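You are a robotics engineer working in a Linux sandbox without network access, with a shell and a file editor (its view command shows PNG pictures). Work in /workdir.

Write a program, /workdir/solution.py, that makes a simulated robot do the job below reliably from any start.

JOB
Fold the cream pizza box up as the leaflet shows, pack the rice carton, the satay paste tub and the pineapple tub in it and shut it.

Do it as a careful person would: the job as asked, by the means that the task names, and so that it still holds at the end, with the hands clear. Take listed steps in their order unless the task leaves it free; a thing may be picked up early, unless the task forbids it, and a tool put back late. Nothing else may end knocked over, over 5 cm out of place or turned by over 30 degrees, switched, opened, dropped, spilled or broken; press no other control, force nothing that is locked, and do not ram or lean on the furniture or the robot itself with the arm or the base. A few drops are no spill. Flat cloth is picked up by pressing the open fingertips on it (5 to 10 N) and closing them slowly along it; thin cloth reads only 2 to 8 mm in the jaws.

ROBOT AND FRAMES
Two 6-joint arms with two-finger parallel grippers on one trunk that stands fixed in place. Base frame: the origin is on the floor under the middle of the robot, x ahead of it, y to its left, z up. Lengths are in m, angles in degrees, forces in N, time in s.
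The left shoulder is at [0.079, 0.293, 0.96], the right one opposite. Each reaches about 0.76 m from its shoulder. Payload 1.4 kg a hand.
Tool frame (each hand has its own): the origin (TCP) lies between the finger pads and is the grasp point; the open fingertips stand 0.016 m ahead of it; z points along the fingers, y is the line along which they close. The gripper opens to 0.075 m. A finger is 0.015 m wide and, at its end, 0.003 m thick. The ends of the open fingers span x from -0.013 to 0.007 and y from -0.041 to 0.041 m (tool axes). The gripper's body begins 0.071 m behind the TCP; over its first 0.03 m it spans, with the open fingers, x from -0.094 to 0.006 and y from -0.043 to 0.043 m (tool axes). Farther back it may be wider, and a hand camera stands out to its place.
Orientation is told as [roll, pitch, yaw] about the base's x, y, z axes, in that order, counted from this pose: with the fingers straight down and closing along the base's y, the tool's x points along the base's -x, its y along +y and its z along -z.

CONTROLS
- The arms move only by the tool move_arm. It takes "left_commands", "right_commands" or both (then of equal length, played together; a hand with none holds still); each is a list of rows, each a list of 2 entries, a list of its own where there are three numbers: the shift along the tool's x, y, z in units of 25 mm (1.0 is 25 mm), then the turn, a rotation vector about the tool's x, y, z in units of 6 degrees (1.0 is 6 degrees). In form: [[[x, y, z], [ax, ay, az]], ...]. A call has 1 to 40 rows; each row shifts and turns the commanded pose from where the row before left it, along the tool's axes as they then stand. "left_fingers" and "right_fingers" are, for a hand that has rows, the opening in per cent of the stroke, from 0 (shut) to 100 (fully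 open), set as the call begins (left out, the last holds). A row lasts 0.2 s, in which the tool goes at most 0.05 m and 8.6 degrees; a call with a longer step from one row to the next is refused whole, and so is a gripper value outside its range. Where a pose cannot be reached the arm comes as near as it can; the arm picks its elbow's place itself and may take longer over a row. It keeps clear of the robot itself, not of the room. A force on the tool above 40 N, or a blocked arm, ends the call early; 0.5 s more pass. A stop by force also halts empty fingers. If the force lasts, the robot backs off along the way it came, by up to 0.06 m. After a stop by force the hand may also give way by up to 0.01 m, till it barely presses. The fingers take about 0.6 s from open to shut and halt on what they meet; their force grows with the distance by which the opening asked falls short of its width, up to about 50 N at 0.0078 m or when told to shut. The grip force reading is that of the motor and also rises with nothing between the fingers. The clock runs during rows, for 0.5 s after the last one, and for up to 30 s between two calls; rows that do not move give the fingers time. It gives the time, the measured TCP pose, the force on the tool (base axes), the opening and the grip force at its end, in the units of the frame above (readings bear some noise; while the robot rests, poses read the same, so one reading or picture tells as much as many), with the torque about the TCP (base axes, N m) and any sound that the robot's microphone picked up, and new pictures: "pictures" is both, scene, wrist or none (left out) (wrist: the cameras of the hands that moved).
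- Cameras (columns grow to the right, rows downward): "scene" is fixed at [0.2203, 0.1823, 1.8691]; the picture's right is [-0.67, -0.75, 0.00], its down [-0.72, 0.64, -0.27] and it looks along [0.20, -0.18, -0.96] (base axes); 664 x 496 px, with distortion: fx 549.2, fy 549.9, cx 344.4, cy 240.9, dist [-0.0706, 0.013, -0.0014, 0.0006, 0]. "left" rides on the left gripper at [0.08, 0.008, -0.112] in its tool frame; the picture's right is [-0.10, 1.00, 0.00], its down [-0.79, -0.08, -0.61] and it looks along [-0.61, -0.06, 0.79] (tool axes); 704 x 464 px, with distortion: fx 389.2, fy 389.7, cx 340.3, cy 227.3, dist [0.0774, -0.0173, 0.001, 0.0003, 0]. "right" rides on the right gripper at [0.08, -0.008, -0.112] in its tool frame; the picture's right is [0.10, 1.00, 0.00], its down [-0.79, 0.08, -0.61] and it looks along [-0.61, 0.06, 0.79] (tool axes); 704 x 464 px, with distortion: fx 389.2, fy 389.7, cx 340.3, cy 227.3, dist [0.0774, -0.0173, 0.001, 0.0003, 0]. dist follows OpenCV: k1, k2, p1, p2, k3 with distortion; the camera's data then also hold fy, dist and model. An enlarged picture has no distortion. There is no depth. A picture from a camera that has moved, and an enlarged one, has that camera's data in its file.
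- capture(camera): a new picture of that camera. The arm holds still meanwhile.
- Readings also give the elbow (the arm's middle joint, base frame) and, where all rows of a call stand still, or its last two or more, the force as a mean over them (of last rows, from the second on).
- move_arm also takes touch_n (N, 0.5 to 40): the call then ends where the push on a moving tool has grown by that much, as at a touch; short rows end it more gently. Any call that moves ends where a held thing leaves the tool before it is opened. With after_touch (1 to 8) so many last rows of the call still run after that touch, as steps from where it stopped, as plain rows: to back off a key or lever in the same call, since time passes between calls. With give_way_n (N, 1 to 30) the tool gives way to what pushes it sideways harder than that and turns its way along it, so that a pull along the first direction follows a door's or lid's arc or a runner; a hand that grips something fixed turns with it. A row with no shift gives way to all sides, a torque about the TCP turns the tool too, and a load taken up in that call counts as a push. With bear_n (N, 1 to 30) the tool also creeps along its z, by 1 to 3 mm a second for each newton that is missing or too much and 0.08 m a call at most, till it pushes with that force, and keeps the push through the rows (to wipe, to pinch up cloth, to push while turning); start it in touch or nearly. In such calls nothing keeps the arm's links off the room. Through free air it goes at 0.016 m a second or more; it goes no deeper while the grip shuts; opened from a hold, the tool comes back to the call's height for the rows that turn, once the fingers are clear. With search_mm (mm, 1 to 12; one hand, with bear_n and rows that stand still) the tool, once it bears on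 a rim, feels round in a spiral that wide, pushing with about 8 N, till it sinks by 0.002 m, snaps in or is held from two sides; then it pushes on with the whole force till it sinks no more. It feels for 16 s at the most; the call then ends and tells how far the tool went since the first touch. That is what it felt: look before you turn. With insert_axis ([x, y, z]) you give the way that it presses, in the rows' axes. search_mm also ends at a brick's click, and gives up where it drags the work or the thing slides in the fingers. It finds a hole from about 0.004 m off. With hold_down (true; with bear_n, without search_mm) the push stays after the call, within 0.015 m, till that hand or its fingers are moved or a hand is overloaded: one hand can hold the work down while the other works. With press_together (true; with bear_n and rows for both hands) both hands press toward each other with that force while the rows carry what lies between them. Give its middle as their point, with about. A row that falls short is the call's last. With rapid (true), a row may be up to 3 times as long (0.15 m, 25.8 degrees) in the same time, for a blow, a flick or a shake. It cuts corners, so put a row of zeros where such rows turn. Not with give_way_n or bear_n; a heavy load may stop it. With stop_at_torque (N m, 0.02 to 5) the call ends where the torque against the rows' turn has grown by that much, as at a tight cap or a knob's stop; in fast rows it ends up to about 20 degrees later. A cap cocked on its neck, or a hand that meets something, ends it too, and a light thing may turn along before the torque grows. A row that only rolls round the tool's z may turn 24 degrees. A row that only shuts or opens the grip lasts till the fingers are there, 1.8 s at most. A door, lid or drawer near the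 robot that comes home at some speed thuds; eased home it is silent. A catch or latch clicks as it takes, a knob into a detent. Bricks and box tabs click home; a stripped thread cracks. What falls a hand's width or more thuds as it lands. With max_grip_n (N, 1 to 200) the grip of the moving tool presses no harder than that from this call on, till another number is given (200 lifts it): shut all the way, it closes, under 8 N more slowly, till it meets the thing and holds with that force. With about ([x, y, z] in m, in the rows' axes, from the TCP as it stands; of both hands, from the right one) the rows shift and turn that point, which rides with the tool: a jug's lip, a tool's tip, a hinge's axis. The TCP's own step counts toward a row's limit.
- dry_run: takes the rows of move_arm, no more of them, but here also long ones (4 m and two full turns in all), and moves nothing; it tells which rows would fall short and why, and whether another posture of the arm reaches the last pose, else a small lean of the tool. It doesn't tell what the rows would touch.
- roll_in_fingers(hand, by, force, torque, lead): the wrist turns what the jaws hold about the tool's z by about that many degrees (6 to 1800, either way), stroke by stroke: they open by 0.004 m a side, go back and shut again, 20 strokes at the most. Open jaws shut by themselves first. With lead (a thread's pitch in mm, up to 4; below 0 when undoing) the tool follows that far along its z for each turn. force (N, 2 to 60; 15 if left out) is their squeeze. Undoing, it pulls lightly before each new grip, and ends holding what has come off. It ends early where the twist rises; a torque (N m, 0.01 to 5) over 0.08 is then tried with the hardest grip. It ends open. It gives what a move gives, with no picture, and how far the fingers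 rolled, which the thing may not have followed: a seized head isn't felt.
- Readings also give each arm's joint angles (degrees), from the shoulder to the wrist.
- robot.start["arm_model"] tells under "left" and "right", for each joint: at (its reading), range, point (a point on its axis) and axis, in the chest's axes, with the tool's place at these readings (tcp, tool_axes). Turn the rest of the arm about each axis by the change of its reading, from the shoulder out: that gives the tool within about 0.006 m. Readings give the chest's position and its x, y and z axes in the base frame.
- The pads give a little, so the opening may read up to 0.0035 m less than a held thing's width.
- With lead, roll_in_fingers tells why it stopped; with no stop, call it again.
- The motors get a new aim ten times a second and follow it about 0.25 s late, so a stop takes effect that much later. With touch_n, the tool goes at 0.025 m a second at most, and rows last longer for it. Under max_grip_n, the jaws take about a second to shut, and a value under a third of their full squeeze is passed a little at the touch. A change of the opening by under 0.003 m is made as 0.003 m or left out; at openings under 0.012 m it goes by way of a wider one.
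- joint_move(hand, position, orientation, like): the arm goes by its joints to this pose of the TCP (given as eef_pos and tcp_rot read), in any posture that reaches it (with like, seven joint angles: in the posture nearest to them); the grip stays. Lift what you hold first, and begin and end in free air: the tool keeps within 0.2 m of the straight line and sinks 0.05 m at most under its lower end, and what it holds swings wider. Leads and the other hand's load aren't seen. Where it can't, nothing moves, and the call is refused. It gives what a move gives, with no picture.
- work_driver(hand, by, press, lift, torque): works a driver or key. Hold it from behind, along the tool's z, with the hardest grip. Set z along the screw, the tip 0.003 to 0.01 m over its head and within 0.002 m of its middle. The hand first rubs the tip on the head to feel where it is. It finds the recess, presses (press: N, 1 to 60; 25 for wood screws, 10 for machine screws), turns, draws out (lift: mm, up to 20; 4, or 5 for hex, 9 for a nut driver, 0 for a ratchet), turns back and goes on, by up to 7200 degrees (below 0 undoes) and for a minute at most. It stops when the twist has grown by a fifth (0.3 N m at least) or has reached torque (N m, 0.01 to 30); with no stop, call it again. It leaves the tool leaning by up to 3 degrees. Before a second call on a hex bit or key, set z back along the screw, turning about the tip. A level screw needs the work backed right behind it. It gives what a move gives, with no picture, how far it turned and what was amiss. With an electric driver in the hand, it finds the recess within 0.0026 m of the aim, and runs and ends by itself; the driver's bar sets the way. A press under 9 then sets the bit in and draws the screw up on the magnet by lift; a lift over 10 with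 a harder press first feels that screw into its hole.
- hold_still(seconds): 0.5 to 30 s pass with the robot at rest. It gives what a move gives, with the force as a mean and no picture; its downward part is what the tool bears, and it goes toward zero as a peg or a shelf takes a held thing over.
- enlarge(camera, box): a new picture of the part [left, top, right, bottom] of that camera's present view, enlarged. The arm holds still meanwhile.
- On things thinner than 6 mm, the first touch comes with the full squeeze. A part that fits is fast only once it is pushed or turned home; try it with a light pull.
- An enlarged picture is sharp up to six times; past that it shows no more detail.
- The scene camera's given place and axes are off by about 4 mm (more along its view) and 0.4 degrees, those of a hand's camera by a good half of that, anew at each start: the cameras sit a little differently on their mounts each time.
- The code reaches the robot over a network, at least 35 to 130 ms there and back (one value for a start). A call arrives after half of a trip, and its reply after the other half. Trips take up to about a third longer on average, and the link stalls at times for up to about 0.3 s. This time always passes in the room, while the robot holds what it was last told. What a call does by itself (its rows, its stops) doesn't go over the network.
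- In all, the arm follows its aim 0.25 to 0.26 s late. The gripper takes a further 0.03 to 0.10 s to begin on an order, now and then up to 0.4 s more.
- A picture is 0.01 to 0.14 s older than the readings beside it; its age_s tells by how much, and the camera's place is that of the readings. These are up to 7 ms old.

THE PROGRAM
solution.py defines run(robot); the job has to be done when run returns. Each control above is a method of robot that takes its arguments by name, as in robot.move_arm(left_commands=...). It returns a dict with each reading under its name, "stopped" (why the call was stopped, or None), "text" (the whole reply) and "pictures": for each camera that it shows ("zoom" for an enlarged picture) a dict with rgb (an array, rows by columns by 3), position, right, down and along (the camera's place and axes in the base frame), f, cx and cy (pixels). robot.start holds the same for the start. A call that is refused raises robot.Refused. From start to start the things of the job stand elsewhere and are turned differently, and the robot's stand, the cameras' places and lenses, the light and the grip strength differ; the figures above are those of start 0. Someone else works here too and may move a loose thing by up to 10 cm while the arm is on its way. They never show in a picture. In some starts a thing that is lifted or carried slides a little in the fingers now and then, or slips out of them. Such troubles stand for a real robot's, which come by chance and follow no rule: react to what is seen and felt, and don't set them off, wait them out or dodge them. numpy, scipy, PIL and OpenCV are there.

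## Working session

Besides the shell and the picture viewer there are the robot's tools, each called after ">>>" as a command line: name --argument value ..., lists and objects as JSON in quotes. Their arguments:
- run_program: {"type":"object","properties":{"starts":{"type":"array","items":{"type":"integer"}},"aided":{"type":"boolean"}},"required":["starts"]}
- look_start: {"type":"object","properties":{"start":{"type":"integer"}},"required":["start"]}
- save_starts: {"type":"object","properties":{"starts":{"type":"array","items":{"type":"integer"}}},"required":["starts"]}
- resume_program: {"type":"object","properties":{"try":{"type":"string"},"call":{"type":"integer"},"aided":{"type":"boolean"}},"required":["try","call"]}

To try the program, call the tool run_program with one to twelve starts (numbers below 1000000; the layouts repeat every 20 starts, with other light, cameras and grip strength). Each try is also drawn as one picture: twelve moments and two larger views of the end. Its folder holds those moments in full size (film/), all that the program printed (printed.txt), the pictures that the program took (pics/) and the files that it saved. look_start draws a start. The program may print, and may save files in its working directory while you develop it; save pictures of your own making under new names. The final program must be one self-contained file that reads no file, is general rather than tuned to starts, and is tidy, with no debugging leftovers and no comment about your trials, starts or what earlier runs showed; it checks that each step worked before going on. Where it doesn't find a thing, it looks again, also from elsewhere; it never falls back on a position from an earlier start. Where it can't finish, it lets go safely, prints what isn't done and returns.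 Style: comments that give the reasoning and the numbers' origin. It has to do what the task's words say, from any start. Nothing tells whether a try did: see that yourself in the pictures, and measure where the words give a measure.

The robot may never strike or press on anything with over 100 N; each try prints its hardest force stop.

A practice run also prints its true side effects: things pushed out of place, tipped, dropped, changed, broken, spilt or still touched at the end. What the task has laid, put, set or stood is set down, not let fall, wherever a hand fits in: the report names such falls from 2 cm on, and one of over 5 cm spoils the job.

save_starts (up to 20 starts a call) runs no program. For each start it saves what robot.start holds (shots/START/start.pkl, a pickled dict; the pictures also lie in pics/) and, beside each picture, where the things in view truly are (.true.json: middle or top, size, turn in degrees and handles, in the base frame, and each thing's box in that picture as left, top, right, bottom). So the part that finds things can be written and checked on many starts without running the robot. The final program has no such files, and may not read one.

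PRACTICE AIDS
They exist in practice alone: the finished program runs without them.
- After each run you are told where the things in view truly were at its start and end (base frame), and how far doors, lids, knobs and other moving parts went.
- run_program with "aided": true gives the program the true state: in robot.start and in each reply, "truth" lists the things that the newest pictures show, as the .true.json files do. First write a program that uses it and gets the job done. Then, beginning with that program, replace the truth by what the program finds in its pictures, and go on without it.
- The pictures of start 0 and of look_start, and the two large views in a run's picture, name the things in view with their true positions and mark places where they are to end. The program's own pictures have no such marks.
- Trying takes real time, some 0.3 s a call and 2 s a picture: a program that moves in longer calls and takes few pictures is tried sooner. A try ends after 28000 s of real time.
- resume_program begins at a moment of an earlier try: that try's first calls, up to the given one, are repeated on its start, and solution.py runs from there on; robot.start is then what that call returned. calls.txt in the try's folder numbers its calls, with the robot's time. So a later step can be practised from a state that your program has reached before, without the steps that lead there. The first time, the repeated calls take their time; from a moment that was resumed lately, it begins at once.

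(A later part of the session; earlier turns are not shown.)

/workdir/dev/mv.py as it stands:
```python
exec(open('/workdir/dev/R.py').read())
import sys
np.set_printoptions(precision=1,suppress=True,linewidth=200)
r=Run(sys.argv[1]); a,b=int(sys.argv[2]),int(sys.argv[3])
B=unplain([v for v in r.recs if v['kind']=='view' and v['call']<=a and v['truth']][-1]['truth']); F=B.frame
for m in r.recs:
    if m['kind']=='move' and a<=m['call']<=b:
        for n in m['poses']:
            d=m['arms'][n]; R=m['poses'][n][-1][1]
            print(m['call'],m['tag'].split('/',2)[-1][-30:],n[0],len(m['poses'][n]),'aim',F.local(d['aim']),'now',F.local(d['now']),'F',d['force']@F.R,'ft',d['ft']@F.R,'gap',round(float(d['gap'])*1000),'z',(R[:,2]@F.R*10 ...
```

```bash
cd /workdir; for s in 41 59 54; do n=$(grep -m1 "\] shut" runs/104_start$s/log.txt | sed 's/\[\([0-9]*\).*/\1/'); echo == $s $n; python3 dev/mv.py 104_start$s $n $((n+26)) | cut -c1-150; grep -A8 -m1 "\] shut" runs/104_start$s/log.txt | cut -c1-150; done; dev/lg 104_start46 700 | cut -c1-200 | head -24
```

```text
== 41 1044
1045 pproach/make_room/rest/go/play r 12 aim [-166.9 -516.3  239.2] now [-162.  -519.2  236.9] F [0. 0. 0.] ft [ 1.4 -0.7  1. ] gap 75 z [ 1.5 -0.9 -9
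1046 spread_sides/approach/go/play l 16 aim [62.4  2.4 77.3] now [58.8  2.4 78.1] F [0. 0. 0.] ft [0.3 1.  0.3] gap 0 z [  0.7  -0.1 -10. ] x [ 0.  10
1047 spread_sides/approach/go/play l 1 aim [62.4  2.4 67.3] now [60.8  0.8 69.7] F [0. 0. 0.] ft [ 3.2 -1.7 -0.1] gap 0 z [  0.7  -0.1 -10. ] x [ 0.  
1050 spread_sides/settle/play l 1 aim [62.4  2.4 67.3] now [61.6  1.4 68.2] F [0. 0. 0.] ft [ 0.5 -0.  -0.4] gap 0 z [  0.7  -0.1 -10. ] x [ 0.1 10.  
1051 spread_sides/settle/play l 1 aim [62.4  2.4 67.3] now [62.2  3.  66.7] F [0. 0. 0.] ft [ 1.5 -1.1  0.6] gap 0 z [  0.7  -0.1 -10. ] x [ 0.  10.  
1052 spread_sides/play l 4 aim [62.4  2.4 37.3] now [63.5  3.6 38.3] F [0. 0. 0.] ft [-0.5  0.3  0.8] gap 0 z [  0.7  -0.1 -10. ] x [ 0.  10.  -0.1]
1053 spread_sides/play l 9 aim [76.9  2.2 37.3] now [87.   2.5 39.6] F [ 2.5 -0.   0. ] ft [-2.4  1.  -0.2] gap 0 z [ 1.4 -0.2 -9.9] x [ 0.1 10.  -0.2
1054 spread_sides/lead/push/play l 1 aim [78.4  2.2 37.3] now [88.7  1.9 39.8] F [ 2.5 -0.   0. ] ft [-3.5  1.   0. ] gap 0 z [ 1.4 -0.2 -9.9] x [ 0.1
1055 spread_sides/lead/push/play l 1 aim [78.4  2.2 37.3] now [88.7  1.4 39.8] F [ 2.5 -0.   0. ] ft [ 0.9 -1.5  1.2] gap 0 z [ 1.1 -0.2 -9.9] x [ 0. 
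1056 spread_sides/lead/push/play l 1 aim [78.4  2.2 37.3] now [87.  -0.2 39. ] F [ 2.5 -0.   0. ] ft [1.2 0.1 0.1] gap 0 z [  0.8  -0.2 -10. ] x [-0. 
1057 spread_sides/play l 5 aim [62.4  2.4 67.3] now [64.5  7.1 60.1] F [0. 0. 0.] ft [ 3.6 -1.9 -0.7] gap 0 z [  0.7  -0.1 -10. ] x [ 0.  10.  -0.1]
1058 spread_sides/approach/go/play l 1 aim [64.5  7.1 80.1] now [62.4  8.  75.5] F [0. 0. 0.] ft [ 1.  -0.2 -0.4] gap 0 z [  0.7  -0.1 -10. ] x [ 0.1 
1059 spread_sides/approach/go/play l 3 aim [-63.6   3.7  77.3] now [-64.7   7.4  74.4] F [0. 0. 0.] ft [ 1.3 -1.6 -0.5] gap 0 z [  0.6  -0.3 -10. ] x 
1060 spread_sides/approach/go/play l 1 aim [-63.6   3.7  67.3] now [-63.3   6.1  69.5] F [0. 0. 0.] ft [ 0.7 -0.6  0.6] gap 0 z [  0.6  -0.3 -10. ] x 
1063 play l 1 aim [-63.3   6.1  69.5] now [-65.4   8.7  68.2] F [0. 0. 0.] ft [ 0.5 -0.2 -0.8] gap 0 z [  0.6  -0.3 -10. ] x [ 0.  10.  -0.3]
1064 play l 6 aim [-63.5   6.2 129.5] now [-65.9   8.2 125.6] F [0. 0. 0.] ft [-1.   1.2 -0.3] gap 0 z [  0.6  -0.3 -10. ] x [ 0.  10.  -0.3]
1065 play r 1 aim [-162.3 -518.9  236.6] now [-161.4 -519.5  235.9] F [0. 0. 0.] ft [-1.7  0.4 -1.3] gap 75 z [ 1.6 -0.9 -9.8] x [-8.4  5.2 -1.8]
1066 grip/push/play r 4 aim [-162.3 -518.9  236.6] now [-161.5 -519.5  235.8] F [0. 0. 0.] ft [-0.4 -0.4 -0.6] gap 75 z [ 1.6 -0.9 -9.8] x [-8.4  5.2 
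1067 play r 6 aim [-169.7 -514.8  295.3] now [-169.9 -516.1  295.5] F [0. 0. 0.] ft [-1.3  0.3 -0.8] gap 75 z [ 1.6 -0.9 -9.8] x [-8.4  5.2 -1.8]
1068 search/rest/go/play l 16 aim [-121.   309.4  236.7] now [-120.4  309.2  236.2] F [0. 0. 0.] ft [1.2 0.9 0.7] gap 75 z [ 2.7  1.9 -9.4] x [-8.2 -4
1069 search/rest/go/play r 2 aim [-166.9 -516.3  239.2] now [-165.9 -516.7  239.5] F [0. 0. 0.] ft [-0.5 -0.4 -0.2] gap 75 z [ 1.5 -0.9 -9.8] x [-8.4 
[1044 1581] shut mem 263
[1049 1593]   true [0.39  0.106 0.308 0.   ] F89 T85 I94 B30 fl68 s-90 fe-90 be-90 w-88 s+89 fe+90 be+90 w+88 | err 2.0 0.1 -0.4 -0.2 T+6 I-8 fe-+6 s+
[1062 1606]   true [ 0.399  0.106 -0.374  0.   ] F89 T85 I94 B30 fl68 s-90 fe-90 be-90 w-88 s+89 fe+90 be+90 w+88 | err -1.0 -1.0 -0.8 -1.1 T+7 I-5 fe
[1062 1606]   confirm: truly off by 10
[1062 1606] !! shutting the lid: the box has been moved
[1062 1606] back_off mem 263
[1076 1626]   true [ 0.399  0.106 -0.692  0.   ] F89 T85 I94 B30 fl68 s-90 fe-90 be-90 w-88 s+89 fe+90 be+90 w+88 | err 0.7 -0.3 -0.3 -0.4 T+8 I-5 fe-
[1076 1626] shut mem 263
[1080 1630]   true [ 0.399  0.106 -0.374  0.   ] F89 T85 I94 B30 fl68 s-90 fe-90 be-90 w-88 s+89 fe+90 be+90 w+88 | err -0.1 -0.8 -0.5 -0.9 T+9 I-5 fe
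== 59 797
798 pproach/make_room/rest/go/play r 11 aim [-203.  -441.2  236.1] now [-203.8 -439.6  235. ] F [0. 0. 0.] ft [-0.5 -1.2 -0.5] gap 75 z [ 2.2 -1.9 -9.
799 spread_sides/approach/go/play l 13 aim [64.3  5.6 76.7] now [64.8  5.3 77.8] F [0. 0. 0.] ft [-2.7  2.   0. ] gap 0 z [  0.   -0.8 -10. ] x [ 0.3 
800 spread_sides/approach/go/play l 1 aim [64.3  5.6 66.7] now [65.2  5.  70.2] F [0. 0. 0.] ft [ 0.1 -1.2  0.3] gap 0 z [  0.   -0.8 -10. ] x [ 0.3 1
803 spread_sides/settle/play l 1 aim [64.3  5.6 66.7] now [63.6  6.1 66.4] F [0. 0. 0.] ft [ 2.3 -1.3  0.1] gap 0 z [ -0.   -0.8 -10. ] x [ 0.3 10.  -
804 spread_sides/settle/play l 1 aim [64.3  5.6 66.7] now [62.9  6.5 65.9] F [0. 0. 0.] ft [-2.3  1.3  0.5] gap 0 z [ -0.1  -0.9 -10. ] x [ 0.2 10.  -
805 spread_sides/play l 4 aim [64.3  5.6 36.7] now [63.8  6.2 37.5] F [0. 0. 0.] ft [ 0.6 -0.5  0. ] gap 0 z [ -0.1  -0.9 -10. ] x [ 0.2 10.  -0.9]
806 spread_sides/play l 9 aim [78.8  5.7 36.7] now [85.4  3.7 38. ] F [2.5 0.  0. ] ft [ 0.1 -2.5  2.5] gap 0 z [ 0.6 -1.  -9.9] x [ 0.3  9.9 -1. ]
807 spread_sides/lead/push/play l 1 aim [80.3  5.7 36.7] now [85.6  4.1 37.9] F [2.5 0.  0. ] ft [-1.2 -0.5  0.9] gap 0 z [ 0.6 -1.  -9.9] x [ 0.3  9.
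808 spread_sides/lead/push/play l 1 aim [80.3  5.7 36.7] now [85.4  3.9 37.5] F [2.5 0.  0. ] ft [-3.5  1.3 -0.3] gap 0 z [ 0.4 -0.9 -9.9] x [ 0.3 10.
809 spread_sides/lead/push/play l 1 aim [80.3  5.7 36.7] now [85.   4.4 35.7] F [2.5 0.  0. ] ft [-4.6  4.  -1. ] gap 0 z [  0.3  -0.9 -10. ] x [ 0.3 
810 spread_sides/play l 5 aim [64.3  5.6 66.7] now [65.5  8.7 59.1] F [0. 0. 0.] ft [-1.3  0.6 -1.4] gap 0 z [ -0.1  -0.9 -10. ] x [ 0.2 10.  -0.9]
811 spread_sides/approach/go/play l 1 aim [65.5  8.7 79.1] now [65.   9.5 73.5] F [0. 0. 0.] ft [ 0.7 -1.  -0.7] gap 0 z [ -0.1  -0.8 -10. ] x [ 0.2 1
812 spread_sides/approach/go/play l 3 aim [-61.7   4.7  76.7] now [-61.9   6.6  73.7] F [0. 0. 0.] ft [ 2.6 -2.7 -0.3] gap 0 z [ -0.2  -0.8 -10. ] x [
813 spread_sides/approach/go/play l 1 aim [-61.7   4.7  66.7] now [-61.3   5.   68.3] F [0. 0. 0.] ft [ 0.3 -0.   0.8] gap 0 z [ -0.2  -0.8 -10. ] x [
816 spread_sides/settle/play l 1 aim [-61.7   4.7  66.7] now [-61.7   5.3  66. ] F [0. 0. 0.] ft [ 1.  -1.7 -1.2] gap 0 z [ -0.2  -0.8 -10. ] x [ 0.3 
817 spread_sides/settle/play l 1 aim [-61.7   4.7  66.7] now [-62.5   5.1  65.7] F [0. 0. 0.] ft [0.2 0.5 0.4] gap 0 z [ -0.2  -0.8 -10. ] x [ 0.3 10.
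818 spread_sides/play l 4 aim [-61.7   4.7  36.7] now [-61.9   3.6  38.8] F [0. 0. 0.] ft [ 0.5 -1.2  0. ] gap 0 z [ -0.2  -0.8 -10. ] x [ 0.3 10.  -0
819 spread_sides/play l 8 aim [-76.2   4.6  36.7] now [-82.4   7.2  35.5] F [-2.5 -0.   0. ] ft [0.  2.  1.9] gap 0 z [-0.8 -0.7 -9.9] x [ 0.3 10.  -0
820 spread_sides/lead/push/play l 1 aim [-77.7   4.6  36.7] now [-82.9   6.8  35.8] F [-2.5 -0.   0. ] ft [2.4 0.1 0. ] gap 0 z [-0.8 -0.7 -9.9] x [ 0
821 spread_sides/lead/push/play l 1 aim [-77.7   4.6  36.7] now [-82.4   6.4  35.8] F [-2.5 -0.   0. ] ft [ 0.1 -0.   0.2] gap 0 z [ -0.6  -0.7 -10. ]
822 spread_sides/lead/push/play l 1 aim [-77.7   4.6  36.7] now [-81.5   7.   36.4] F [-2.5 -0.   0. ] ft [0.9 0.1 0. ] gap 0 z [ -0.6  -0.8 -10. ] x 
823 spread_sides/play l 5 aim [-61.7   4.7  66.7] now [-64.6   4.2  62.9] F [0. 0. 0.] ft [ 1.7 -1.6 -0.9] gap 0 z [ -0.2  -0.8 -10. ] x [ 0.3 10.  -0
[797 1188] shut mem 275
[802 1199]   true [0.389 0.055 9.085 0.   ] F89 T88 I92 B29 fl65 s-89 fe-90 be-90 w-89 s+89 fe+90 be+91 w+88 | err 1.8 1.2 0.2 0.1 T+6 I-5 fe-+5 fe+-5
[815 1213]   true [0.395 0.056 9.226 0.   ] F89 T88 I92 B29 fl65 s-89 fe-90 be-90 w-89 s+89 fe+90 be+91 w+88 | err -0.1 0.2 0.1 0.2 T+6 I-5 fe-+7 fe+-
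[815 1213]   confirm: truly off by 5
[829 1231]   true [0.385 0.055 9.015 0.   ] F89 T88 I92 B28 fl65 s-89 fe-90 be-90 w-89 s+89 fe+90 be+91 w+88 | err 0.8 0.3 0.5 -0.1 T+7 I-5 fe-+5 fe+-
[833 1236]   true [0.385 0.055 9.015 0.   ] F89 T88 I92 B28 fl65 s-89 fe-90 be-90 w-89 s+89 fe+90 be+91 w+88 | err 0.9 0.8 0.3 -0.1 T+7 I-6 fe-+6 fe+-
[877 1295]   true [0.385 0.054 7.015 0.   ] F89 T88 I92 B88 L94 fl85 s-90 fe-90 be-90 w-89 s+90 fe+90 be+90 w+88 | err -0.4 1.0 0.4 0.6 T+9 I-6 L-6 fl
[879 1309] END real 2167 cpu 146 mem 374 true [0.385 0.054 7.015 0.   ] F89 T88 I92 B88 L94 fl85 s-90 fe-90 be-90 w-89 s+90 fe+90 be+90 w+88
== 54 791
792 spread_sides/approach/go/play l 13 aim [64.   4.2 76.9] now [63.4  3.1 79.4] F [0. 0. 0.] ft [-2.9  3.2 -0.2] gap 0 z [  0.   -0.1 -10. ] x [ 0.3 
793 spread_sides/approach/go/play l 1 aim [64.   4.2 66.9] now [64.   2.3 70.2] F [0. 0. 0.] ft [ 0.  -1.1 -1. ] gap 0 z [  0.   -0.1 -10. ] x [ 0.3 1
796 spread_sides/settle/play l 1 aim [64.   4.2 66.9] now [62.3  4.7 65.7] F [0. 0. 0.] ft [-2.1  1.5 -0.2] gap 0 z [  0.   -0.1 -10. ] x [ 0.4 10.  -
797 spread_sides/settle/play l 1 aim [64.   4.2 66.9] now [64.9  4.4 66.4] F [0. 0. 0.] ft [-0.5  0.9  0.2] gap 0 z [  0.1  -0.1 -10. ] x [ 0.4 10.  -
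798 spread_sides/play l 4 aim [64.   4.2 36.9] now [65.2  3.6 38.1] F [0. 0. 0.] ft [-0.3  0.1  0.7] gap 0 z [  0.1  -0.1 -10. ] x [ 0.4 10.  -0.1]
799 spread_sides/play l 8 aim [78.5  4.1 36.9] now [88.5  1.7 39.7] F [ 2.5 -0.   0. ] ft [-0.2 -1.5  0.5] gap 0 z [  0.7  -0.3 -10. ] x [ 0.4 10.  -0
800 spread_sides/lead/push/play l 1 aim [80.   4.1 36.9] now [89.9  2.1 39.5] F [ 2.5 -0.   0. ] ft [-4.7  3.  -0.3] gap 0 z [  0.7  -0.3 -10. ] x [ 0
801 spread_sides/lead/push/play l 1 aim [80.   4.1 36.9] now [89.6  1.8 39.8] F [ 2.5 -0.   0. ] ft [ 1.2 -2.3  1.9] gap 0 z [  0.4  -0.2 -10. ] x [ 0
802 spread_sides/lead/push/play l 1 aim [80.   4.1 36.9] now [86.1  4.1 35.7] F [ 2.5 -0.   0. ] ft [-0.5  0.4 -0.1] gap 0 z [  0.2  -0.2 -10. ] x [ 0
803 spread_sides/play l 5 aim [64.   4.2 66.9] now [64.8  6.8 60. ] F [0. 0. 0.] ft [ 0.3 -0.2  0.1] gap 0 z [  0.1  -0.1 -10. ] x [ 0.4 10.  -0.1]
804 pproach/make_room/rest/go/play r 11 aim [-212.8 -441.4  236.7] now [-208.3 -442.9  237.3] F [0. 0. 0.] ft [ 1.  -0.7  0.5] gap 75 z [ 2.1 -1.6 -9.
805 spread_sides/approach/go/play l 1 aim [65.   6.4 79.9] now [65.7  5.9 78.1] F [0. 0. 0.] ft [ 0.7 -0.5 -0.1] gap 0 z [  0.   -0.1 -10. ] x [ 0.4 1
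806 spread_sides/approach/go/play l 3 aim [-62.    4.6  76.9] now [-62.4   4.7  75.4] F [0. 0. 0.] ft [ 2.7 -2.5 -1. ] gap 0 z [ -0.   -0.1 -10. ] x [
807 spread_sides/approach/go/play l 1 aim [-62.    4.6  66.9] now [-60.9   3.1  69.7] F [0. 0. 0.] ft [ 1.7 -1.9  0.2] gap 0 z [ -0.   -0.1 -10. ] x [
810 play l 1 aim [-60.9   3.1  69.7] now [-61.4   3.4  69.7] F [0. 0. 0.] ft [-0.4  1.6 -0.5] gap 0 z [  0.   -0.2 -10. ] x [ 0.4 10.  -0.2]
811 play l 6 aim [-61.    3.2 129.7] now [-61.8   3.  125.6] F [0. 0. 0.] ft [ 0.3 -0.5 -0.5] gap 0 z [  0.   -0.2 -10. ] x [ 0.4 10.  -0.2]
812 play r 1 aim [-208.3 -443.   237.2] now [-208.  -442.9  236.8] F [0. 0. 0.] ft [-1.1  0.5  0.8] gap 75 z [ 2.2 -1.6 -9.6] x [-7.3  6.3 -2.7]
813 grip/push/play r 4 aim [-208.3 -443.   237.2] now [-208.  -442.9  236.8] F [0. 0. 0.] ft [-0.3  0.4 -1.1] gap 75 z [ 2.2 -1.6 -9.6] x [-7.3  6.3 -
814 play r 6 aim [-214.8 -438.   296. ] now [-214.1 -438.8  294.7] F [0. 0. 0.] ft [-0.6  0.3  0. ] gap 75 z [ 2.2 -1.6 -9.6] x [-7.3  6.3 -2.7]
815 search/rest/go/play l 15 aim [-74.3 371.  236.4] now [-72.2 370.7 235.7] F [0. 0. 0.] ft [1.  0.2 0.4] gap 74 z [ 2.6  1.  -9.6] x [-9.1 -3.1 -2.8
816 search/rest/go/play r 2 aim [-212.8 -441.4  236.7] now [-213.4 -442.1  237.2] F [0. 0. 0.] ft [ 0.7 -0.5  2.3] gap 75 z [ 2.1 -1.6 -9.6] x [-7.3  
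[791 1166] shut mem 278
[795 1173]   true [0.387 0.057 9.759 0.   ] F89 T87 I92 B30 fl67 s-91 fe-90 be-90 w-89 s+89 fe+90 be+91 w+88 | err 2.9 1.2 -0.6 -0.7 T+7 I-5 fe--3 fe+
[809 1189]   true [0.396 0.059 9.591 0.   ] F89 T87 I92 B29 fl67 s-91 fe-90 be-90 w-89 s+89 fe+90 be+91 w+88 | err 1.2 0.5 -0.4 -0.3 T+7 I-5 fe--6 fe+
[809 1189]   confirm: truly off by 9
[809 1189] !! shutting the lid: the box has been moved
[809 1189] back_off mem 278
[823 1215]   true [0.396 0.059 9.352 0.   ] F89 T87 I92 B29 fl67 s-91 fe-90 be-90 w-89 s+89 fe+90 be+91 w+88 | err 1.4 -0.9 -0.2 0.0 T+8 I-5 fe+-4 cpu
[823 1215] shut mem 278
[828 1222]   true [0.396 0.059 9.591 0.   ] F89 T87 I92 B29 fl67 s-91 fe-90 be-90 w-89 s+89 fe+90 be+91 w+88 | err 1.9 0.0 -0.5 -0.5 T+7 I-5 fe+-4 cpu
===== 104_start46
  -> 364,260,20 s+86 F52 T54
[713 1108] lock_front
[713 1108] slide [0.35 0.155 -4. 0.]  -> 352,173,21 F48
[732 1140] slide [0.35 0.155 -4. 0.]  -> 354,160,7
[755 1172] slide [0.35 0.155 -4. 0.]  -> 354,160,7  |fe+-7  -> 353,156,2
[778 1203] slide [0.35 0.155 -4. 0.]  -> 353,156,2  |fe+-8  -> 352,156,-0
[841 1286] ~ fold_tray/lock_front/seat_inner_wall/grip/push/play None ['heard: click, click']  -> 352,157,0 s+89 fe+90 F89 T88 I91
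[859 1310] rock_tray back  -> 353,158,1 B20 be-90
[879 1346] raise_lid
[879 1346] take_tray (25, 0)
[889 1360] carry [0.37 0.143 18. 0.]  -> 366,144,18  |fe+-8  -> 367,144,18 B35 |fe-+9 fe+-8
[913 1403] fold_wing 1
[913 1403] carry [0.37 0.155 55. 15.]  -> 367,156,55,15  |fe-+7 fe+-9  -> 367,156,55,15 w+58 |fe-+7 fe+-9 w++39
[936 1449] fold_wing -1
[936 1449] carry [0.37 0.155 15. 0.]  -> 369,156,15  |fe-+7 fe+-8  -> 369,156,15  |fe-+11
[956 1491] take_tray (30, -45)  -> 369,156,15  |fe-+9
[966 1504] carry [0.37 0.168 65. 20.]  -> 368,169,65,20 I94 |fe-+7 fe+-8  -> 369,168,65,19 w-58 |fl-11 fe-+7 w-+11
[991 1542] fold_wing -1
[991 1542] carry [0.38 0.13 75. 10.]  -> 379,129,75,9  |fl-11 fe+-7  -> 380,129,75,9 w-89 fl-4 |fl-7 fe+-7
[1019 1596] fold_flap
[1019 1596] carry [0.37 0.143 18. 0.]  -> 371,142,18  |fe-+7 fe+-7  -> 371,143,17 fl67 |fe-+8 fe+-7
[1057 1655] park  -> 370,143,18 B29
[1066 1667] pack rice carton  -> 370,143,18  |fe+-9
```

```bash
cd /workdir; grep -n "def spread_sides" -A48 src/m_pack.py; grep -n "def shut" -A70 src/m_pack.py
```

```text
222:def spread_sides(bench):
223-    """The wings have a millimetre of play, and an ear that is clamped in the front wall may hold its side 2 degrees
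224-    inward. So each side is nudged outward, from the gap between the things; it gives only till its ear meets the
225-    wall's top, and then the box slides a little."""
226-    for s in (1, -1):
227-        box, out = bench.box, s * bench.box.frame.ex
228-        pads, points = Pads(out, 0.0, (0,), LEANS), box.frame.at([(s * 63, 5, 37), (s * 77.5, 5, 37)])
229-        with suppress(NoWay):
230-            way = cheapest(*(Ways(arm, bench.room, pads.R, TIP, points, A([NO_FORCE, 2.5 * out]), 0.05 * pads.lean,
231-                                  card=box.raised(apart_from('side' + MARK[s]))) for arm in bench.arms))
232-            bench.approach(way)
233-            bench.confirm(way.arm)
234-            way.arm.settle()
235-            way.arm.move(way.aims[0], step=0.01)
236-            way.arm.move(way.aims[1], step=0.004)
237-            way.arm.lead(way.aims[1:], 0.002, most=6)
238-            way.arm.move(way.aims[0], way.exit, step=0.015)
239-    bench.look()
240-
241-
242-def shut(bench):
243-    if not can_finish(bench):
244-        park(bench)
245-    spread_sides(bench)
246-    push, tuck = plan_shut(bench, bench.box)
247-    left, right, ey, first = bench.left, bench.right, bench.box.frame.ey, len(push.aims) - len(TUCK) - 2
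248-    stop = tuck.aims[0]
249-    bench.approach(tuck)
250-    bench.confirm(right)
251-    right.move(stop.off(-0.006 * ey))
252-    right.settle()
253-    right.move(stop.off(force=0.5 * ey), step=0.005)
254-    with bench.staying(right):
255-        bench.approach(push)
256-    left.move(push.hover.back(-0.06))
257-    left.settle(1)
258-    for k in range(0, first, 4):
259-        aims = push.aims[k:min(k + 4, first)]
260-        bench.rig.move({left: aims, right: [stop.off(force=ey * max(0.5, -0.7 * aims[-1].force @ ey))]}, {}, 0.012)
261-        if left.catch_up(5) > 0.025:
262-            raise Setback('the lid jams')
263-    right.move(stop.off(force=1.5 * ey))
264-    slid = ey * np.clip((right.now().point - stop.point) @ ey, -0.012, 0.004)
265-    right.trim = np.zeros(6)
266-    right.move(tuck.aims[1].off(slid), step=0.015)
267-    for on_lid, on_flap in zip(push.aims[first:], tuck.aims[2:]):
268-        aims = {left: [on_lid.off(slid, on_lid.force - 0.4 * on_flap.force)], right: [on_flap.off(slid, on_flap.force)]}
269-        for _ in range(3):
270-            bench.rig.move(aims, {}, 0.01)
242:def shut(bench):
243-    if not can_finish(bench):
244-        park(bench)
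245-    spread_sides(bench)
246-    push, tuck = plan_shut(bench, bench.box)
247-    left, right, ey, first = bench.left, bench.right, bench.box.frame.ey, len(push.aims) - len(TUCK) - 2
248-    stop = tuck.aims[0]
249-    bench.approach(tuck)
250-    bench.confirm(right)
251-    right.move(stop.off(-0.006 * ey))
252-    right.settle()
253-    right.move(stop.off(force=0.5 * ey), step=0.005)
254-    with bench.staying(right):
255-        bench.approach(push)
256-    left.move(push.hover.back(-0.06))
257-    left.settle(1)
258-    for k in range(0, first, 4):
259-        aims = push.aims[k:min(k + 4, first)]
260-        bench.rig.move({left: aims, right: [stop.off(force=ey * max(0.5, -0.7 * aims[-1].force @ ey))]}, {}, 0.012)
261-        if left.catch_up(5) > 0.025:
262-            raise Setback('the lid jams')
263-    right.move(stop.off(force=1.5 * ey))
264-    slid = ey * np.clip((right.now().point - stop.point) @ ey, -0.012, 0.004)
265-    right.trim = np.zeros(6)
266-    right.move(tuck.aims[1].off(slid), step=0.015)
267-    for on_lid, on_flap in zip(push.aims[first:], tuck.aims[2:]):
268-        aims = {left: [on_lid.off(slid, on_lid.force - 0.4 * on_flap.force)], right: [on_flap.off(slid, on_flap.force)]}
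269-        for _ in range(3):
270-            bench.rig.move(aims, {}, 0.01)
271-            if max(left.catch_up(7), right.catch_up(4)) < 0.003:
272-                break
273-    if (on_flap.point + slid - right.now().point) @ ey > 0.007:     # pressed now, the flap would be bent outward
274-        raise Setback('the flap does not give way')
275-    # The flap's edge may now stand on the wall, if the box has slid, or the lid may rest on the fingers' flank. So the
276-    # fingertip first pushes harder and then draws back, while the lid is pressed more and more.
277-    on_lid, left.trim = push.aims[-2], np.zeros(6)
278-    for press, depth, force in ((5, 0, 4), (7, 0.004, 5.5), (11, 0, 3), (12, -0.005, 0)):
279-        bench.rig.move({left: [on_lid.off(slid, -press * UP - 0.4 * force * ey)],
280-                        right: [on_flap.off(slid + depth * ey, force * ey)]}, {}, 0.008, 1)
281-        if left.now().point[2] < on_lid.point[2] + 0.005:
282-            break
283-    else:
284-        raise Setback('the flap does not go in')
285-    right.trim = np.zeros(6)
286-    bench.rig.move({left: [on_lid.off(slid, -5 * UP)], right: [right.now().off(-0.012 * ey), tuck.exit]}, {}, 0.01)
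287-    left.lead([push.aims[-1].off(slid, -4 * UP - ey)], 0.0015, most=9)
288-    bench.rig.wait(3)
289-    left.move(push.aims[-1].off(slid), push.exit, step=0.008)
290-    bench.rig.wait(5)       # a lid that is not held springs open slowly
291-    bench.box = bench.box.bent({'flap': 90.0})
292-    bench.look({'back': (10, 89, 92), 'lid': (0, 90, 97)})
```

```bash
cd /workdir; grep -n "def fold_wing" -B30 -A110 src/l_lid.py
```

```text
220-def twisting(box, s, angle, lean):
221-    """The fingertips' place and the tool's axes while they hold a wing at this angle."""
222-    across, along, normal = np.moveaxis(box.placed('lid')[0], -1, 0)
223-    wing = s * across * col(cosd(angle)) + normal * col(sind(angle))
224-    return box.at('lid', (s * 77, 264.5, 1.5)) + 0.029 * wing, axes(-along * cosd(lean) - wing * sind(lean), -wing)
225-
226-
227-def wing_leeway(bench, box, s, lean, end):
228-    """A quick estimate of the left arm's leeway in a twist, for many places of the box."""
229-    start, *angles = np.linspace(box['wing' + MARK[s]], end, 4)
230-    points, R = twisting(box, s, start, lean)
231-    margins = [leeway(bench.left, points - back * R[..., 2], R) for back in (0, WING_CLEAR)]
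232-    margins += [np.max([leeway(bench.left, *twisting(swung(box, swing), s, angle, lean)) for swing in (-12, 0, 12)], 0)
233-                for angle in angles]
234-    return np.min(margins, 0)
235-
236-
237-def plan_wing(bench, box, grip, s, lean, end):
238-    """The lid may be swung during the twist where that spares the wrist."""
239-    angles, swings = steps(box['wing' + MARK[s]], end, 8), np.arange(-24, 25, 6.)
240-    points, R = twisting(swung(box, swings), s, col(angles), lean)
241-    margins = leeway(bench.left, points, R)
242-    margins[:, [bench.room.box_gap(swung(box, swing)) < 0.008 for swing in swings]] = -20
243-    path = np.arange(len(angles)), smoothest(margins, swings)
244-    R, sprung = R[path], int(np.searchsorted(angles, 0.58 * (end - 14)))
245-    ways = Ways(bench.left, bench.room, R[None], TIP, points[path], NO_FORCE, 0.1 * abs(swings[path[1]]).mean(), 0.034,
246-                -WING_CLEAR * R[0, :, 2], (sprung, -WING_CLEAR * R[sprung, :, 2]))
247-    return beside_grip(bench, box, grip, ways), sprung
248-
249-
250:def fold_wing(bench, s):
251-    def plan(twist):
252-        return held_plan(bench, lambda *at: plan_wing(*at, s, *twist), WING_YAWS, WING_TILTS,
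253-                         lambda boxes: wing_leeway(bench, boxes, s, *twist))
254-
255-    try:
256-        way, sprung = plan(FULL_TWIST)
257-    except NoWay:
258-        if bench.box['wing' + MARK[s]] > 45:
259-            raise
260-        way, sprung = plan(HALF_TWIST)
261-    pinch_card(bench, way)
262-    way.arm.move(*way.aims[1:], step=0.012, rest=5)
263-    way.arm.move(*way.aims[sprung:][::-1])
264-    way.arm.grip(0.026, rest=2)
265-    way.arm.move(way.exit, step=0.015)
266-    bench.look(lid_doubt(bench.box), {'wing' + MARK[s]: (-5, 75, 125)})
267-
268-
269-def lid_doubt(box, back=0.0):
270-    return {'back': (box['back'] - 16, box['back'] + back, box['back'] + 8),
271-            'lid': (box['lid'] - 6, box['lid'], box['lid'] + 6)}
272-
273-
274-def plan_flap(bench, box, grip):
275-    """The flap is pinched and turned over, with the lid laid back so that the wrist can follow it."""
276-    keys = A([[box['back'], box['lid'], box['flap']], [18, 6, max(50, box['flap'])], [14, 6, 132], [22, 10, 70]])
277-    states = np.vstack([keys[:1]] + [np.linspace(a, b, int(abs(b - a).max() / 8) + 2)[1:]
278-                                     for a, b in zip(keys, keys[1:])])
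279-    driven = box.bent(dict(zip(('back', 'lid', 'flap'), states.T)))
280-    side, lean, x = grid((-1, 1), (-40, -25, -12, 0, 12, 25, 40), (-30, 0, 30))
281-    z = heading(lean - 90)
282-    R = driven.placed('flap')[0] @ axes(z, col(side) * np.cross(UP, z))[:, None]
283-    points = driven.at('flap', np.c_[x, 307 + 0 * x, 1.5 + 0 * x][:, None])
284-    ways = Ways(bench.left, bench.room, R, TIP, points, NO_FORCE, 0.06 * abs(lean) + 0.02 * abs(x), 0.034,
285-                -0.06 * R[:, 0, :, 2], (-1, -0.06 * R[:, -1, :, 2]))
286-    return beside_grip(bench, box, grip, ways),
287-
288-
289-def fold_flap(bench):
290-    way, = held_plan(bench, plan_flap)
291-    pinch_card(bench, way)
292-    for first in range(1, len(way.aims), 3):
293-        way.arm.move(*way.aims[first:first + 3], step=0.012)
294-        way.arm.settle(1, 0.003)
295-    way.arm.grip(0.026, rest=2)
296-    way.arm.move(way.exit, step=0.015)
297-    bench.look(lid_doubt(bench.box, 21 - bench.box['back']), {'flap': (-10, 69, 110)})
```

```bash
cd /workdir; cat src/h_bench.py; grep -n "TWIST\|WING_GOOD" src/*.py
```

```text
# ------------------------------------------------------------------------------------------ moving and looking

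class Bench:
    """The robot with all that it knows: the room, the box and its own errors."""

    def __init__(self, robot):
        self.rig, self.room, self.box = Rig(robot), Room(), None
        self.left, self.right = self.arms = self.rig.arms
        self.rng = np.random.default_rng(0)
        self.scene, self.scene_errors = Camera.told(robot.start['pictures']['scene']), np.zeros(6)
        self.rests = {arm: rest_postures(arm.told, self.scene.position) for arm in self.arms}
        self.tints, self.sightings, self.guesses = {}, [], []
        self.grip = self.held_at = self.carrier = None      # how and where the tray is held; the arm with a thing in it
        self.mounts = {arm: carried(Camera.told(robot.start['pictures'][arm.name]), arm.read_pose(),
                                    (np.zeros(3), np.eye(3))) for arm in self.arms}
        self.fingers = {arm: mount.cover(hand_solids(np.zeros(3), np.eye(3), STROKE), 10)
                        for arm, mount in self.mounts.items()}

    def card(self):
        """Where card stands up, or may do so as far as is known."""
        return np.vstack([NO_LOAD] + [box.raised() for box in [self.box] + self.guesses if box])

    def go(self, arm, aim, opening, load=NO_LOAD):
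        """Takes an arm through the air to an aim, and checks that it has arrived. A fast arm cuts corners, so the
        pieces close to the card are straight and slow."""
        arm.trim = np.zeros(6)
        space = Space(arm, self.room, self.card(), opening, load)
        start, end = (None if len(load) else space.standoff(*at) for at in
                      ((arm.now(), arm.read('finger_gap')), (aim, opening)))
        if start:
            arm.move(start, step=0.02)
        for last_try in (False, True):
            if not arm.in_step:
                arm.get_in_step()
            over = end or aim
            corners = self.route(arm, ik(arm.foot, over.p, over.R)[0], opening, load)
            try:
                arm.move(*paced(arm.foot, corners)[:-1], over,
                         **dict(step=0.023) if len(load) else dict(step=0.049, opening=opening))
                now = arm.now()
                if norm(now.p - over.p) < 0.02 and norm(turned(now.R, over.R)) < 5:
                    break
                arm.in_step = False
                raise OutOfReach(f'the {arm.name} arm has not arrived')
            except OutOfReach:
                if last_try:
                    raise
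        if end:
            arm.move(aim, step=0.02)

    def make_room(self, way):
        """Sends the other arm to rest if it is idle and near any posture of this way."""
        other = way.arm.other
        if not other.busy and arms_gap(way.bodies[:, :, None], other.bodies()).min() < ROOMY:
            with self.staying(way.arm):
                self.rest(other)

    def approach(self, way):
        way.arm.used.append(ik(way.arm.foot, way.aims[0].p, way.aims[0].R)[0])
        self.make_room(way)
        self.go(way.arm, way.hover, way.opening)

    def route(self, arm, goal, opening, load):
        """A clear way for an arm; the other one, if idle and in the way, is sent to rest."""
        for last_try in (arm.other.busy, True):
            space = Space(arm, self.room, self.card(), opening, load)
            if last_try or arms_gap(Posture(arm.foot, goal).capsules(opening), space.other).min() > ROOMY:
                corners = space.route(np.clip(arm.joints(), Q_MIN, Q_MAX), goal, self.rng)
                if corners is not None:
                    return corners
            if last_try:
                raise OutOfReach(f'no clear way for the {arm.name} arm')
            with self.staying(arm):
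                self.rest(arm.other)

    def rest(self, arm, swept=NO_LOAD):
        """Puts an arm aside, clear of the box and of the points that the box is about to sweep through."""
        gaps = Space(arm, self.room, np.vstack([self.card(), swept]), STROKE).measure(self.rests[arm])[0][:, 0]
        posture = Posture(arm.foot, self.rests[arm][np.minimum(gaps, ROOMY + 0.01).argmax()])
        self.go(arm, Aim(posture.p, posture.R), STROKE)

    @staticmethod
    @contextmanager
    def staying(arm):
        was, arm.busy = arm.busy, True
        try:
            yield
        finally:
            arm.busy = was

    def take(self, arm=None, of=None):
        """A picture from an arm's camera, or from the scene camera, enlarged to the points of."""
        name, robot = arm.name if arm else 'scene', self.rig.robot
        if of is None:
            picture = robot.capture(camera=name)['pictures'][name]
        else:
            pixels, size = self.scene.nudged(self.scene_errors).project(of), self.scene.size
            half = size * min(((np.ptp(pixels, axis=0) + 40) / size).max(), 1) / 2
            middle = np.clip((pixels.min(0) + pixels.max(0)) / 2, half, size - half)
            part = np.r_[middle - half, middle + half].astype(int).tolist()
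            picture = robot.enlarge(camera=name, box=part)['pictures']['zoom']
        shot, solids = Shot(picture, arm), [TRUNK]
        for each in self.arms:
            posture, gap = Posture(each.foot, each.joints()), each.read('finger_gap')
            solids += hand_solids(posture.p, posture.R, gap, 1 if each is arm else len(PALM))
            solids += [(ends[:, None] + radius * block(*[(-1, 1)] * 3)).reshape(-1, 3) for ends, radius, link in
                       zip(posture.capsules(gap), CAPSULE_RADIUS, CAPSULE_LINK) if link != 3 and each is not arm]
        view = View(shot.camera(arm.errors if arm else self.scene_errors), solids, self.tints.get(name))
        view.shot, self.tints[name] = shot, view.tint
        return view

    def viewpoints(self, arm, points, reach=(0.2, 0.4), height=0.0):
        """Clear postures from which the arm's camera sees the points; how well (to 1); where the camera then is."""
        a, b, c, d, e, f = self.rng.random((6, 2500))
        mount, steep = self.mounts[arm], col(35 + 53 * a)
        sight = heading(360 * b) * cosd(steep) - UP * sind(steep)
        eye = points.mean(0) - sight * col(np.interp(c, (0, 1), reach))
        # The fingers hide the picture's lower part, so the middle of the points is put above that of the picture.
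        R = axes(sight, heading(360 * d)) @ turn(np.c_[-22 * e, 30 * f - 15, 0 * e]) @ mount.R.T
        p = eye - R @ mount.position
        q, margin = ik(arm.foot, p, R)
        keep = (margin > 8) & (p[:, 2] > TABLE + height) & (R[:, 2, 2] < -0.3)
        p, R, q, eye = p[keep], R[keep], q[keep], eye[keep]
        keep = Space(arm, self.room, self.card(), STROKE).measure(q)[0].min(1) > ROOMY + 0.005
        p, R, q, eye = p[keep], R[keep], q[keep], eye[keep]
        points = points[::len(points) // 60 + 1]
        pixels, rays = mount.project((points - p[:, None]) @ R), points - eye[:, None]
        column, row = np.moveaxis(np.clip(pixels.astype(int), 0, mount.size - 1), -1, 0)
        seen = mount.sees(pixels, 15) & ~self.fingers[arm][row, column] & (unit(rays)[..., 2] < -0.4)
        if self.box:
            seen &= ~self.box.hides(eye[:, None], points + 0 * rays)
        return q, (seen * np.minimum(0.28 / norm(rays), 1)).mean(1), eye

    def visit(self, arm, q):
        posture = Posture(arm.foot, q)
        self.go(arm, Aim(posture.p, posture.R), STROKE)
        return self.take(arm)

    def glance(self, arm, points, unlike=(), **options):
        """A picture of the points from a good place close by, not in the scene camera's way nor like these views."""
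        q, worth, eye = self.viewpoints(arm, points, **options)
        if not len(q):
            return self.take(arm)
        middle, arm_beads = points.mean(0), beads(Posture(arm.foot, q).capsules(STROKE))
        in_the_way = segment_gap(arm_beads, arm_beads, middle, self.scene.position).min(1)
        worth = worth - 0.008 * (abs(q - arm.joints()) / PACE).max(1) - 1.5 * np.maximum(0.14 - in_the_way, 0)
        for view in unlike:
            worth -= 0.5 * np.maximum(1 - norm(unit(eye - middle) - unit(view.camera.position - middle)) / 0.7, 0)
        for best in np.argsort(-worth)[:3]:
            with suppress(OutOfReach):
                return self.visit(arm, q[best])
        return self.take(arm)

    def tour(self, arm, points, count):
        """Pictures of the points from postures as unlike each other as may be."""
        q, worth, _ = self.viewpoints(arm, points, (0.22, 0.5), 0.11)
        good = np.argsort(-worth)[:max(30, (worth > 0.6 * worth.max(initial=0)).sum())]
        chosen = list(good[:1])
        while 0 < len(chosen) < count:
            unlike = norm((q[good, None] - q[chosen]) / [30, 30, 30, 30, 25, 70]).min(1)
            chosen.append(good[np.argmax(unlike * worth[good])])
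        views = []
        while chosen:
            chosen.sort(key=lambda k: -(abs(q[k] - arm.joints()) / PACE).max())
            with suppress(OutOfReach):
                views.append(self.visit(arm, q[chosen.pop()]))
        return views

    def find_blank(self):
        """Searches the table for the flat blank: with the scene camera, and with the hands' if that leaves doubt."""
        for arm in sorted(self.arms, key=lambda arm: -arm.side * arm.command[0][1]):
            self.rest(arm)
        views = [self.take()]
        for arm in (self.left, self.right, self.left, None):
            box, score = seek_box(views, Box(WORKPLACE), 180, 0.45)
            if score > 0.6 or not arm:      # a blank in full view scores 0.8, other light things under 0.5
                break
            area = WORKPLACE.at(block((-100, 0, 100), 80 + 120 * arm.side + A([-120, 0, 120]), (0,)))
            views.append(self.glance(arm, area, views[1:], reach=(0.35, 0.5), height=0.15))
        self.box = blank_in(views[0], box)

    def calibrate(self, count, rough):
        """Both arms tour the flat blank; the errors are then fitted to these and all earlier sightings of it."""
        rim = np.vstack([self.box.at(name, flat[~crease]) for name, (flat, _, crease) in EDGES.items()])
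        for arm in self.arms:
            self.rest(arm)
        views = [self.take(of=rim)]
        for arm in self.arms:
            views += self.tour(arm, rim, count)
            self.rest(arm)
        views.append(self.take(of=rim))
        before, after = (blank_in(view, seek_box([view], self.box, 21, 0.12)[0]) for view in (views[0], views[-1]))
        if norm(before.cloud() - after.cloud()).max() > 0.005:
            raise Setback('the blank was moved while it was being measured')
        for first in (rough, False):
            found = [(view.shot, self.box.frame, sight_blank(view, self.box, first)) for view in views]
            found = [(shot, frame, *sight) for shot, frame, sight in found if sight]
            if min(sum(sighting[0].arm is arm for sighting in found) for arm in self.arms) < count / 2:
                raise Setback('the hands do not see the blank where it was thought to be')
            errors, frames = fit_errors(self.rig, self.sightings + found)
            self.box = Box(frames[-1])
            for view in views:
                view.camera = view.shot.camera(errors[view.shot.arm])
        for arm in self.arms:
            arm.errors, arm.foot = errors[arm], Foot(arm.side, errors[arm][18:])
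        self.scene_errors, self.sightings = errors[None], self.sightings + found
        return views

    def find_room(self, views):
        """Surveys the room in these views and in more from the right hand, and notes where the things stand."""
        views.append(self.take())
        for attempt in range(4):
            missing = self.room.survey(views, self.box)
            if attempt and not missing:
                break
            area = (self.room.board or Frame(0.42, -0.2, 0)).at(block((-70, 0, 70), (-120, -60, 0, 60, 120), (30,)))
            views.append(self.glance(self.right, area, views[-1:]))
        else:
            raise GiveUp('finding the ' + ' and the '.join(missing))
        views = [views[-1], self.take(of=self.room.board.at(block((-120, 120), (-170, 170), (0,))))]
        for item in self.room.items:
            if not any(self.spot(item, view, self.room.board, 0.2) for view in views[::-1]):
                with suppress(GiveUp):      # it is sought again when its turn comes
                    self.find(item)

    def footing(self, frame):
        """The height of what a thing at this place stands on."""
        if block_gap(frame.origin + 0.001 * UP, self.room.board, BOARD_SIZE) < 0:
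            return TABLE + BOARD_SIZE[2]
        return TABLE + CARD / 1000 * (abs(self.box.frame.local(frame.origin)[:2]).max() < 85)

    def spot(self, item, view, near, within):
        """Looks for a thing in a view, and notes its place if it is seen."""
        others = [other for other in self.room.items if other.frame and other is not item]
        for reach in (within, 0.015):       # what it stands on is known only once it has been found
            foot = self.footing(near)
            score, near = item.seek(view, near.origin, reach, foot, others)
        if score > 0.5:     # a label scores 0.7 to 0.95
            item.frame, item.foot = near, foot
        return score > 0.5

    def find(self, item):
        """Searches all round the board and the box for a thing, with the scene camera and then with the hands'."""
        item.frame, places = None, [self.room.board, self.box.frame]
        middle = Frame(*np.mean([place.origin[:2] for place in places], 0), 0)
        for arm in self.arms:
            self.rest(arm)
        view = self.take(of=middle.at(block((-250, 250), (-330, 330), (0,))))
        if self.spot(item, view, middle, 0.4):
            return
        for arm, place in zip((self.right, self.right, self.right, self.left), places + [middle, self.box.frame]):
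            area = place.at(block((-120, 0, 120), (-120, 0, 120), (30,)))
            if self.spot(item, self.glance(arm, area, reach=(0.28, 0.45)), place, 0.25):
                return
        raise GiveUp('finding the ' + item.name)

    def confirm(self, arm):
        """Checks, just before a hand comes down, that the box still is where it was seen."""
        if not self.grip:
            seen = self.track([self.take(arm), self.take(of=self.box.cloud())], self.box, None)
            if norm(seen.cloud(['base']) - self.box.cloud(['base'])).max() > 0.007:
                self.box = seen
                raise Moved('the box has been moved')

    def views_of(self, box, names):
        """Pictures of the named panels: two from the hands that are free, and the scene camera's."""
        points = np.vstack([box.at(name, EDGES[name][0]) for name in names])
        free, views = [arm for arm in self.arms if not arm.busy], []
        free.sort(key=lambda arm: -arm.now().point[2])
        for arm in (free * 2)[:2]:
            views.append(self.glance(arm, points, views))
        return views + [self.take(of=box.cloud())]

    def track(self, views, box, doubts):
        """The box as these views have it. With doubts None, only its place is in question."""
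        ranges = [{name: (low, high) for name, (low, _, high) in doubt.items()} for doubt in doubts or ()]
        best, far = fit_box(views, box, ranges), box if self.grip else seek_box(views, box, 30, 0.13)[0]
        if norm(far.cloud() - best.cloud()).max() > 0.008 and not self.grip:
            other = fit_box(views, far, ranges)
            best = other if agreement(views, other) > max(agreement(views, best) + 0.04, 0.45) else best
        return best if doubts is None else mended(views, best)

    def look(self, *doubts):
        """Measures the box anew. A doubt gives, for a crease that has just been bent or for two in a row, the least,
        the expected and the greatest angle."""
        low, self.box, high = (self.box.bent({name: angles[k] for doubt in doubts for name, angles in doubt.items()})
                               for k in range(3))
        self.guesses = [low, high]
        names = [member for doubt in doubts for member in family(next(iter(doubt)))]
        for least in (0.5, 0.45, 0.35):     # a true fit scores 0.55 to 0.95, a false one under 0.3
            views = self.views_of(self.box, names + ['side-', 'side+', 'front', 'back'] if names else CREASES)
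            seen = self.track(views, self.box, doubts)
            if agreement(views, seen) > least:
                self.box, self.guesses = seen, []
                return
            self.search()
        raise GiveUp('finding the box')

    def search(self):
        """Finds the box roughly, anywhere near and however folded, in the scene camera's picture."""
        for arm in self.arms:
            if not arm.busy:
                with suppress(OutOfReach):
                    self.rest(arm)
        far = self.box if self.grip else seek_box([self.take()], self.box, 45, 0.2)[0]
        views = [self.take(of=np.vstack([self.box.cloud(), far.cloud()]))]
        seen = max((mended(views, fit_box(views, box, [])) for box in (self.box, far)),
                   key=lambda box: agreement(views, box))
        if agreement(views, seen) > 0.4:
            self.box = seen

    def look_afresh(self):
        self.search()
        self.look()
src/l_lid.py:211:FULL_TWIST, HALF_TWIST = (30, 168), (5, 112)        # the hand's lean, and how far the wing is bent
src/l_lid.py:212:WING_GOOD = 80      # degrees from which a wing slides inside the side wall
src/l_lid.py:256:        way, sprung = plan(FULL_TWIST)
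src/l_lid.py:260:        way, sprung = plan(HALF_TWIST)
src/n_run.py:94:        bend_to(bench, 'wing' + MARK[s], WING_GOOD, 76, fold_wing, s)
```

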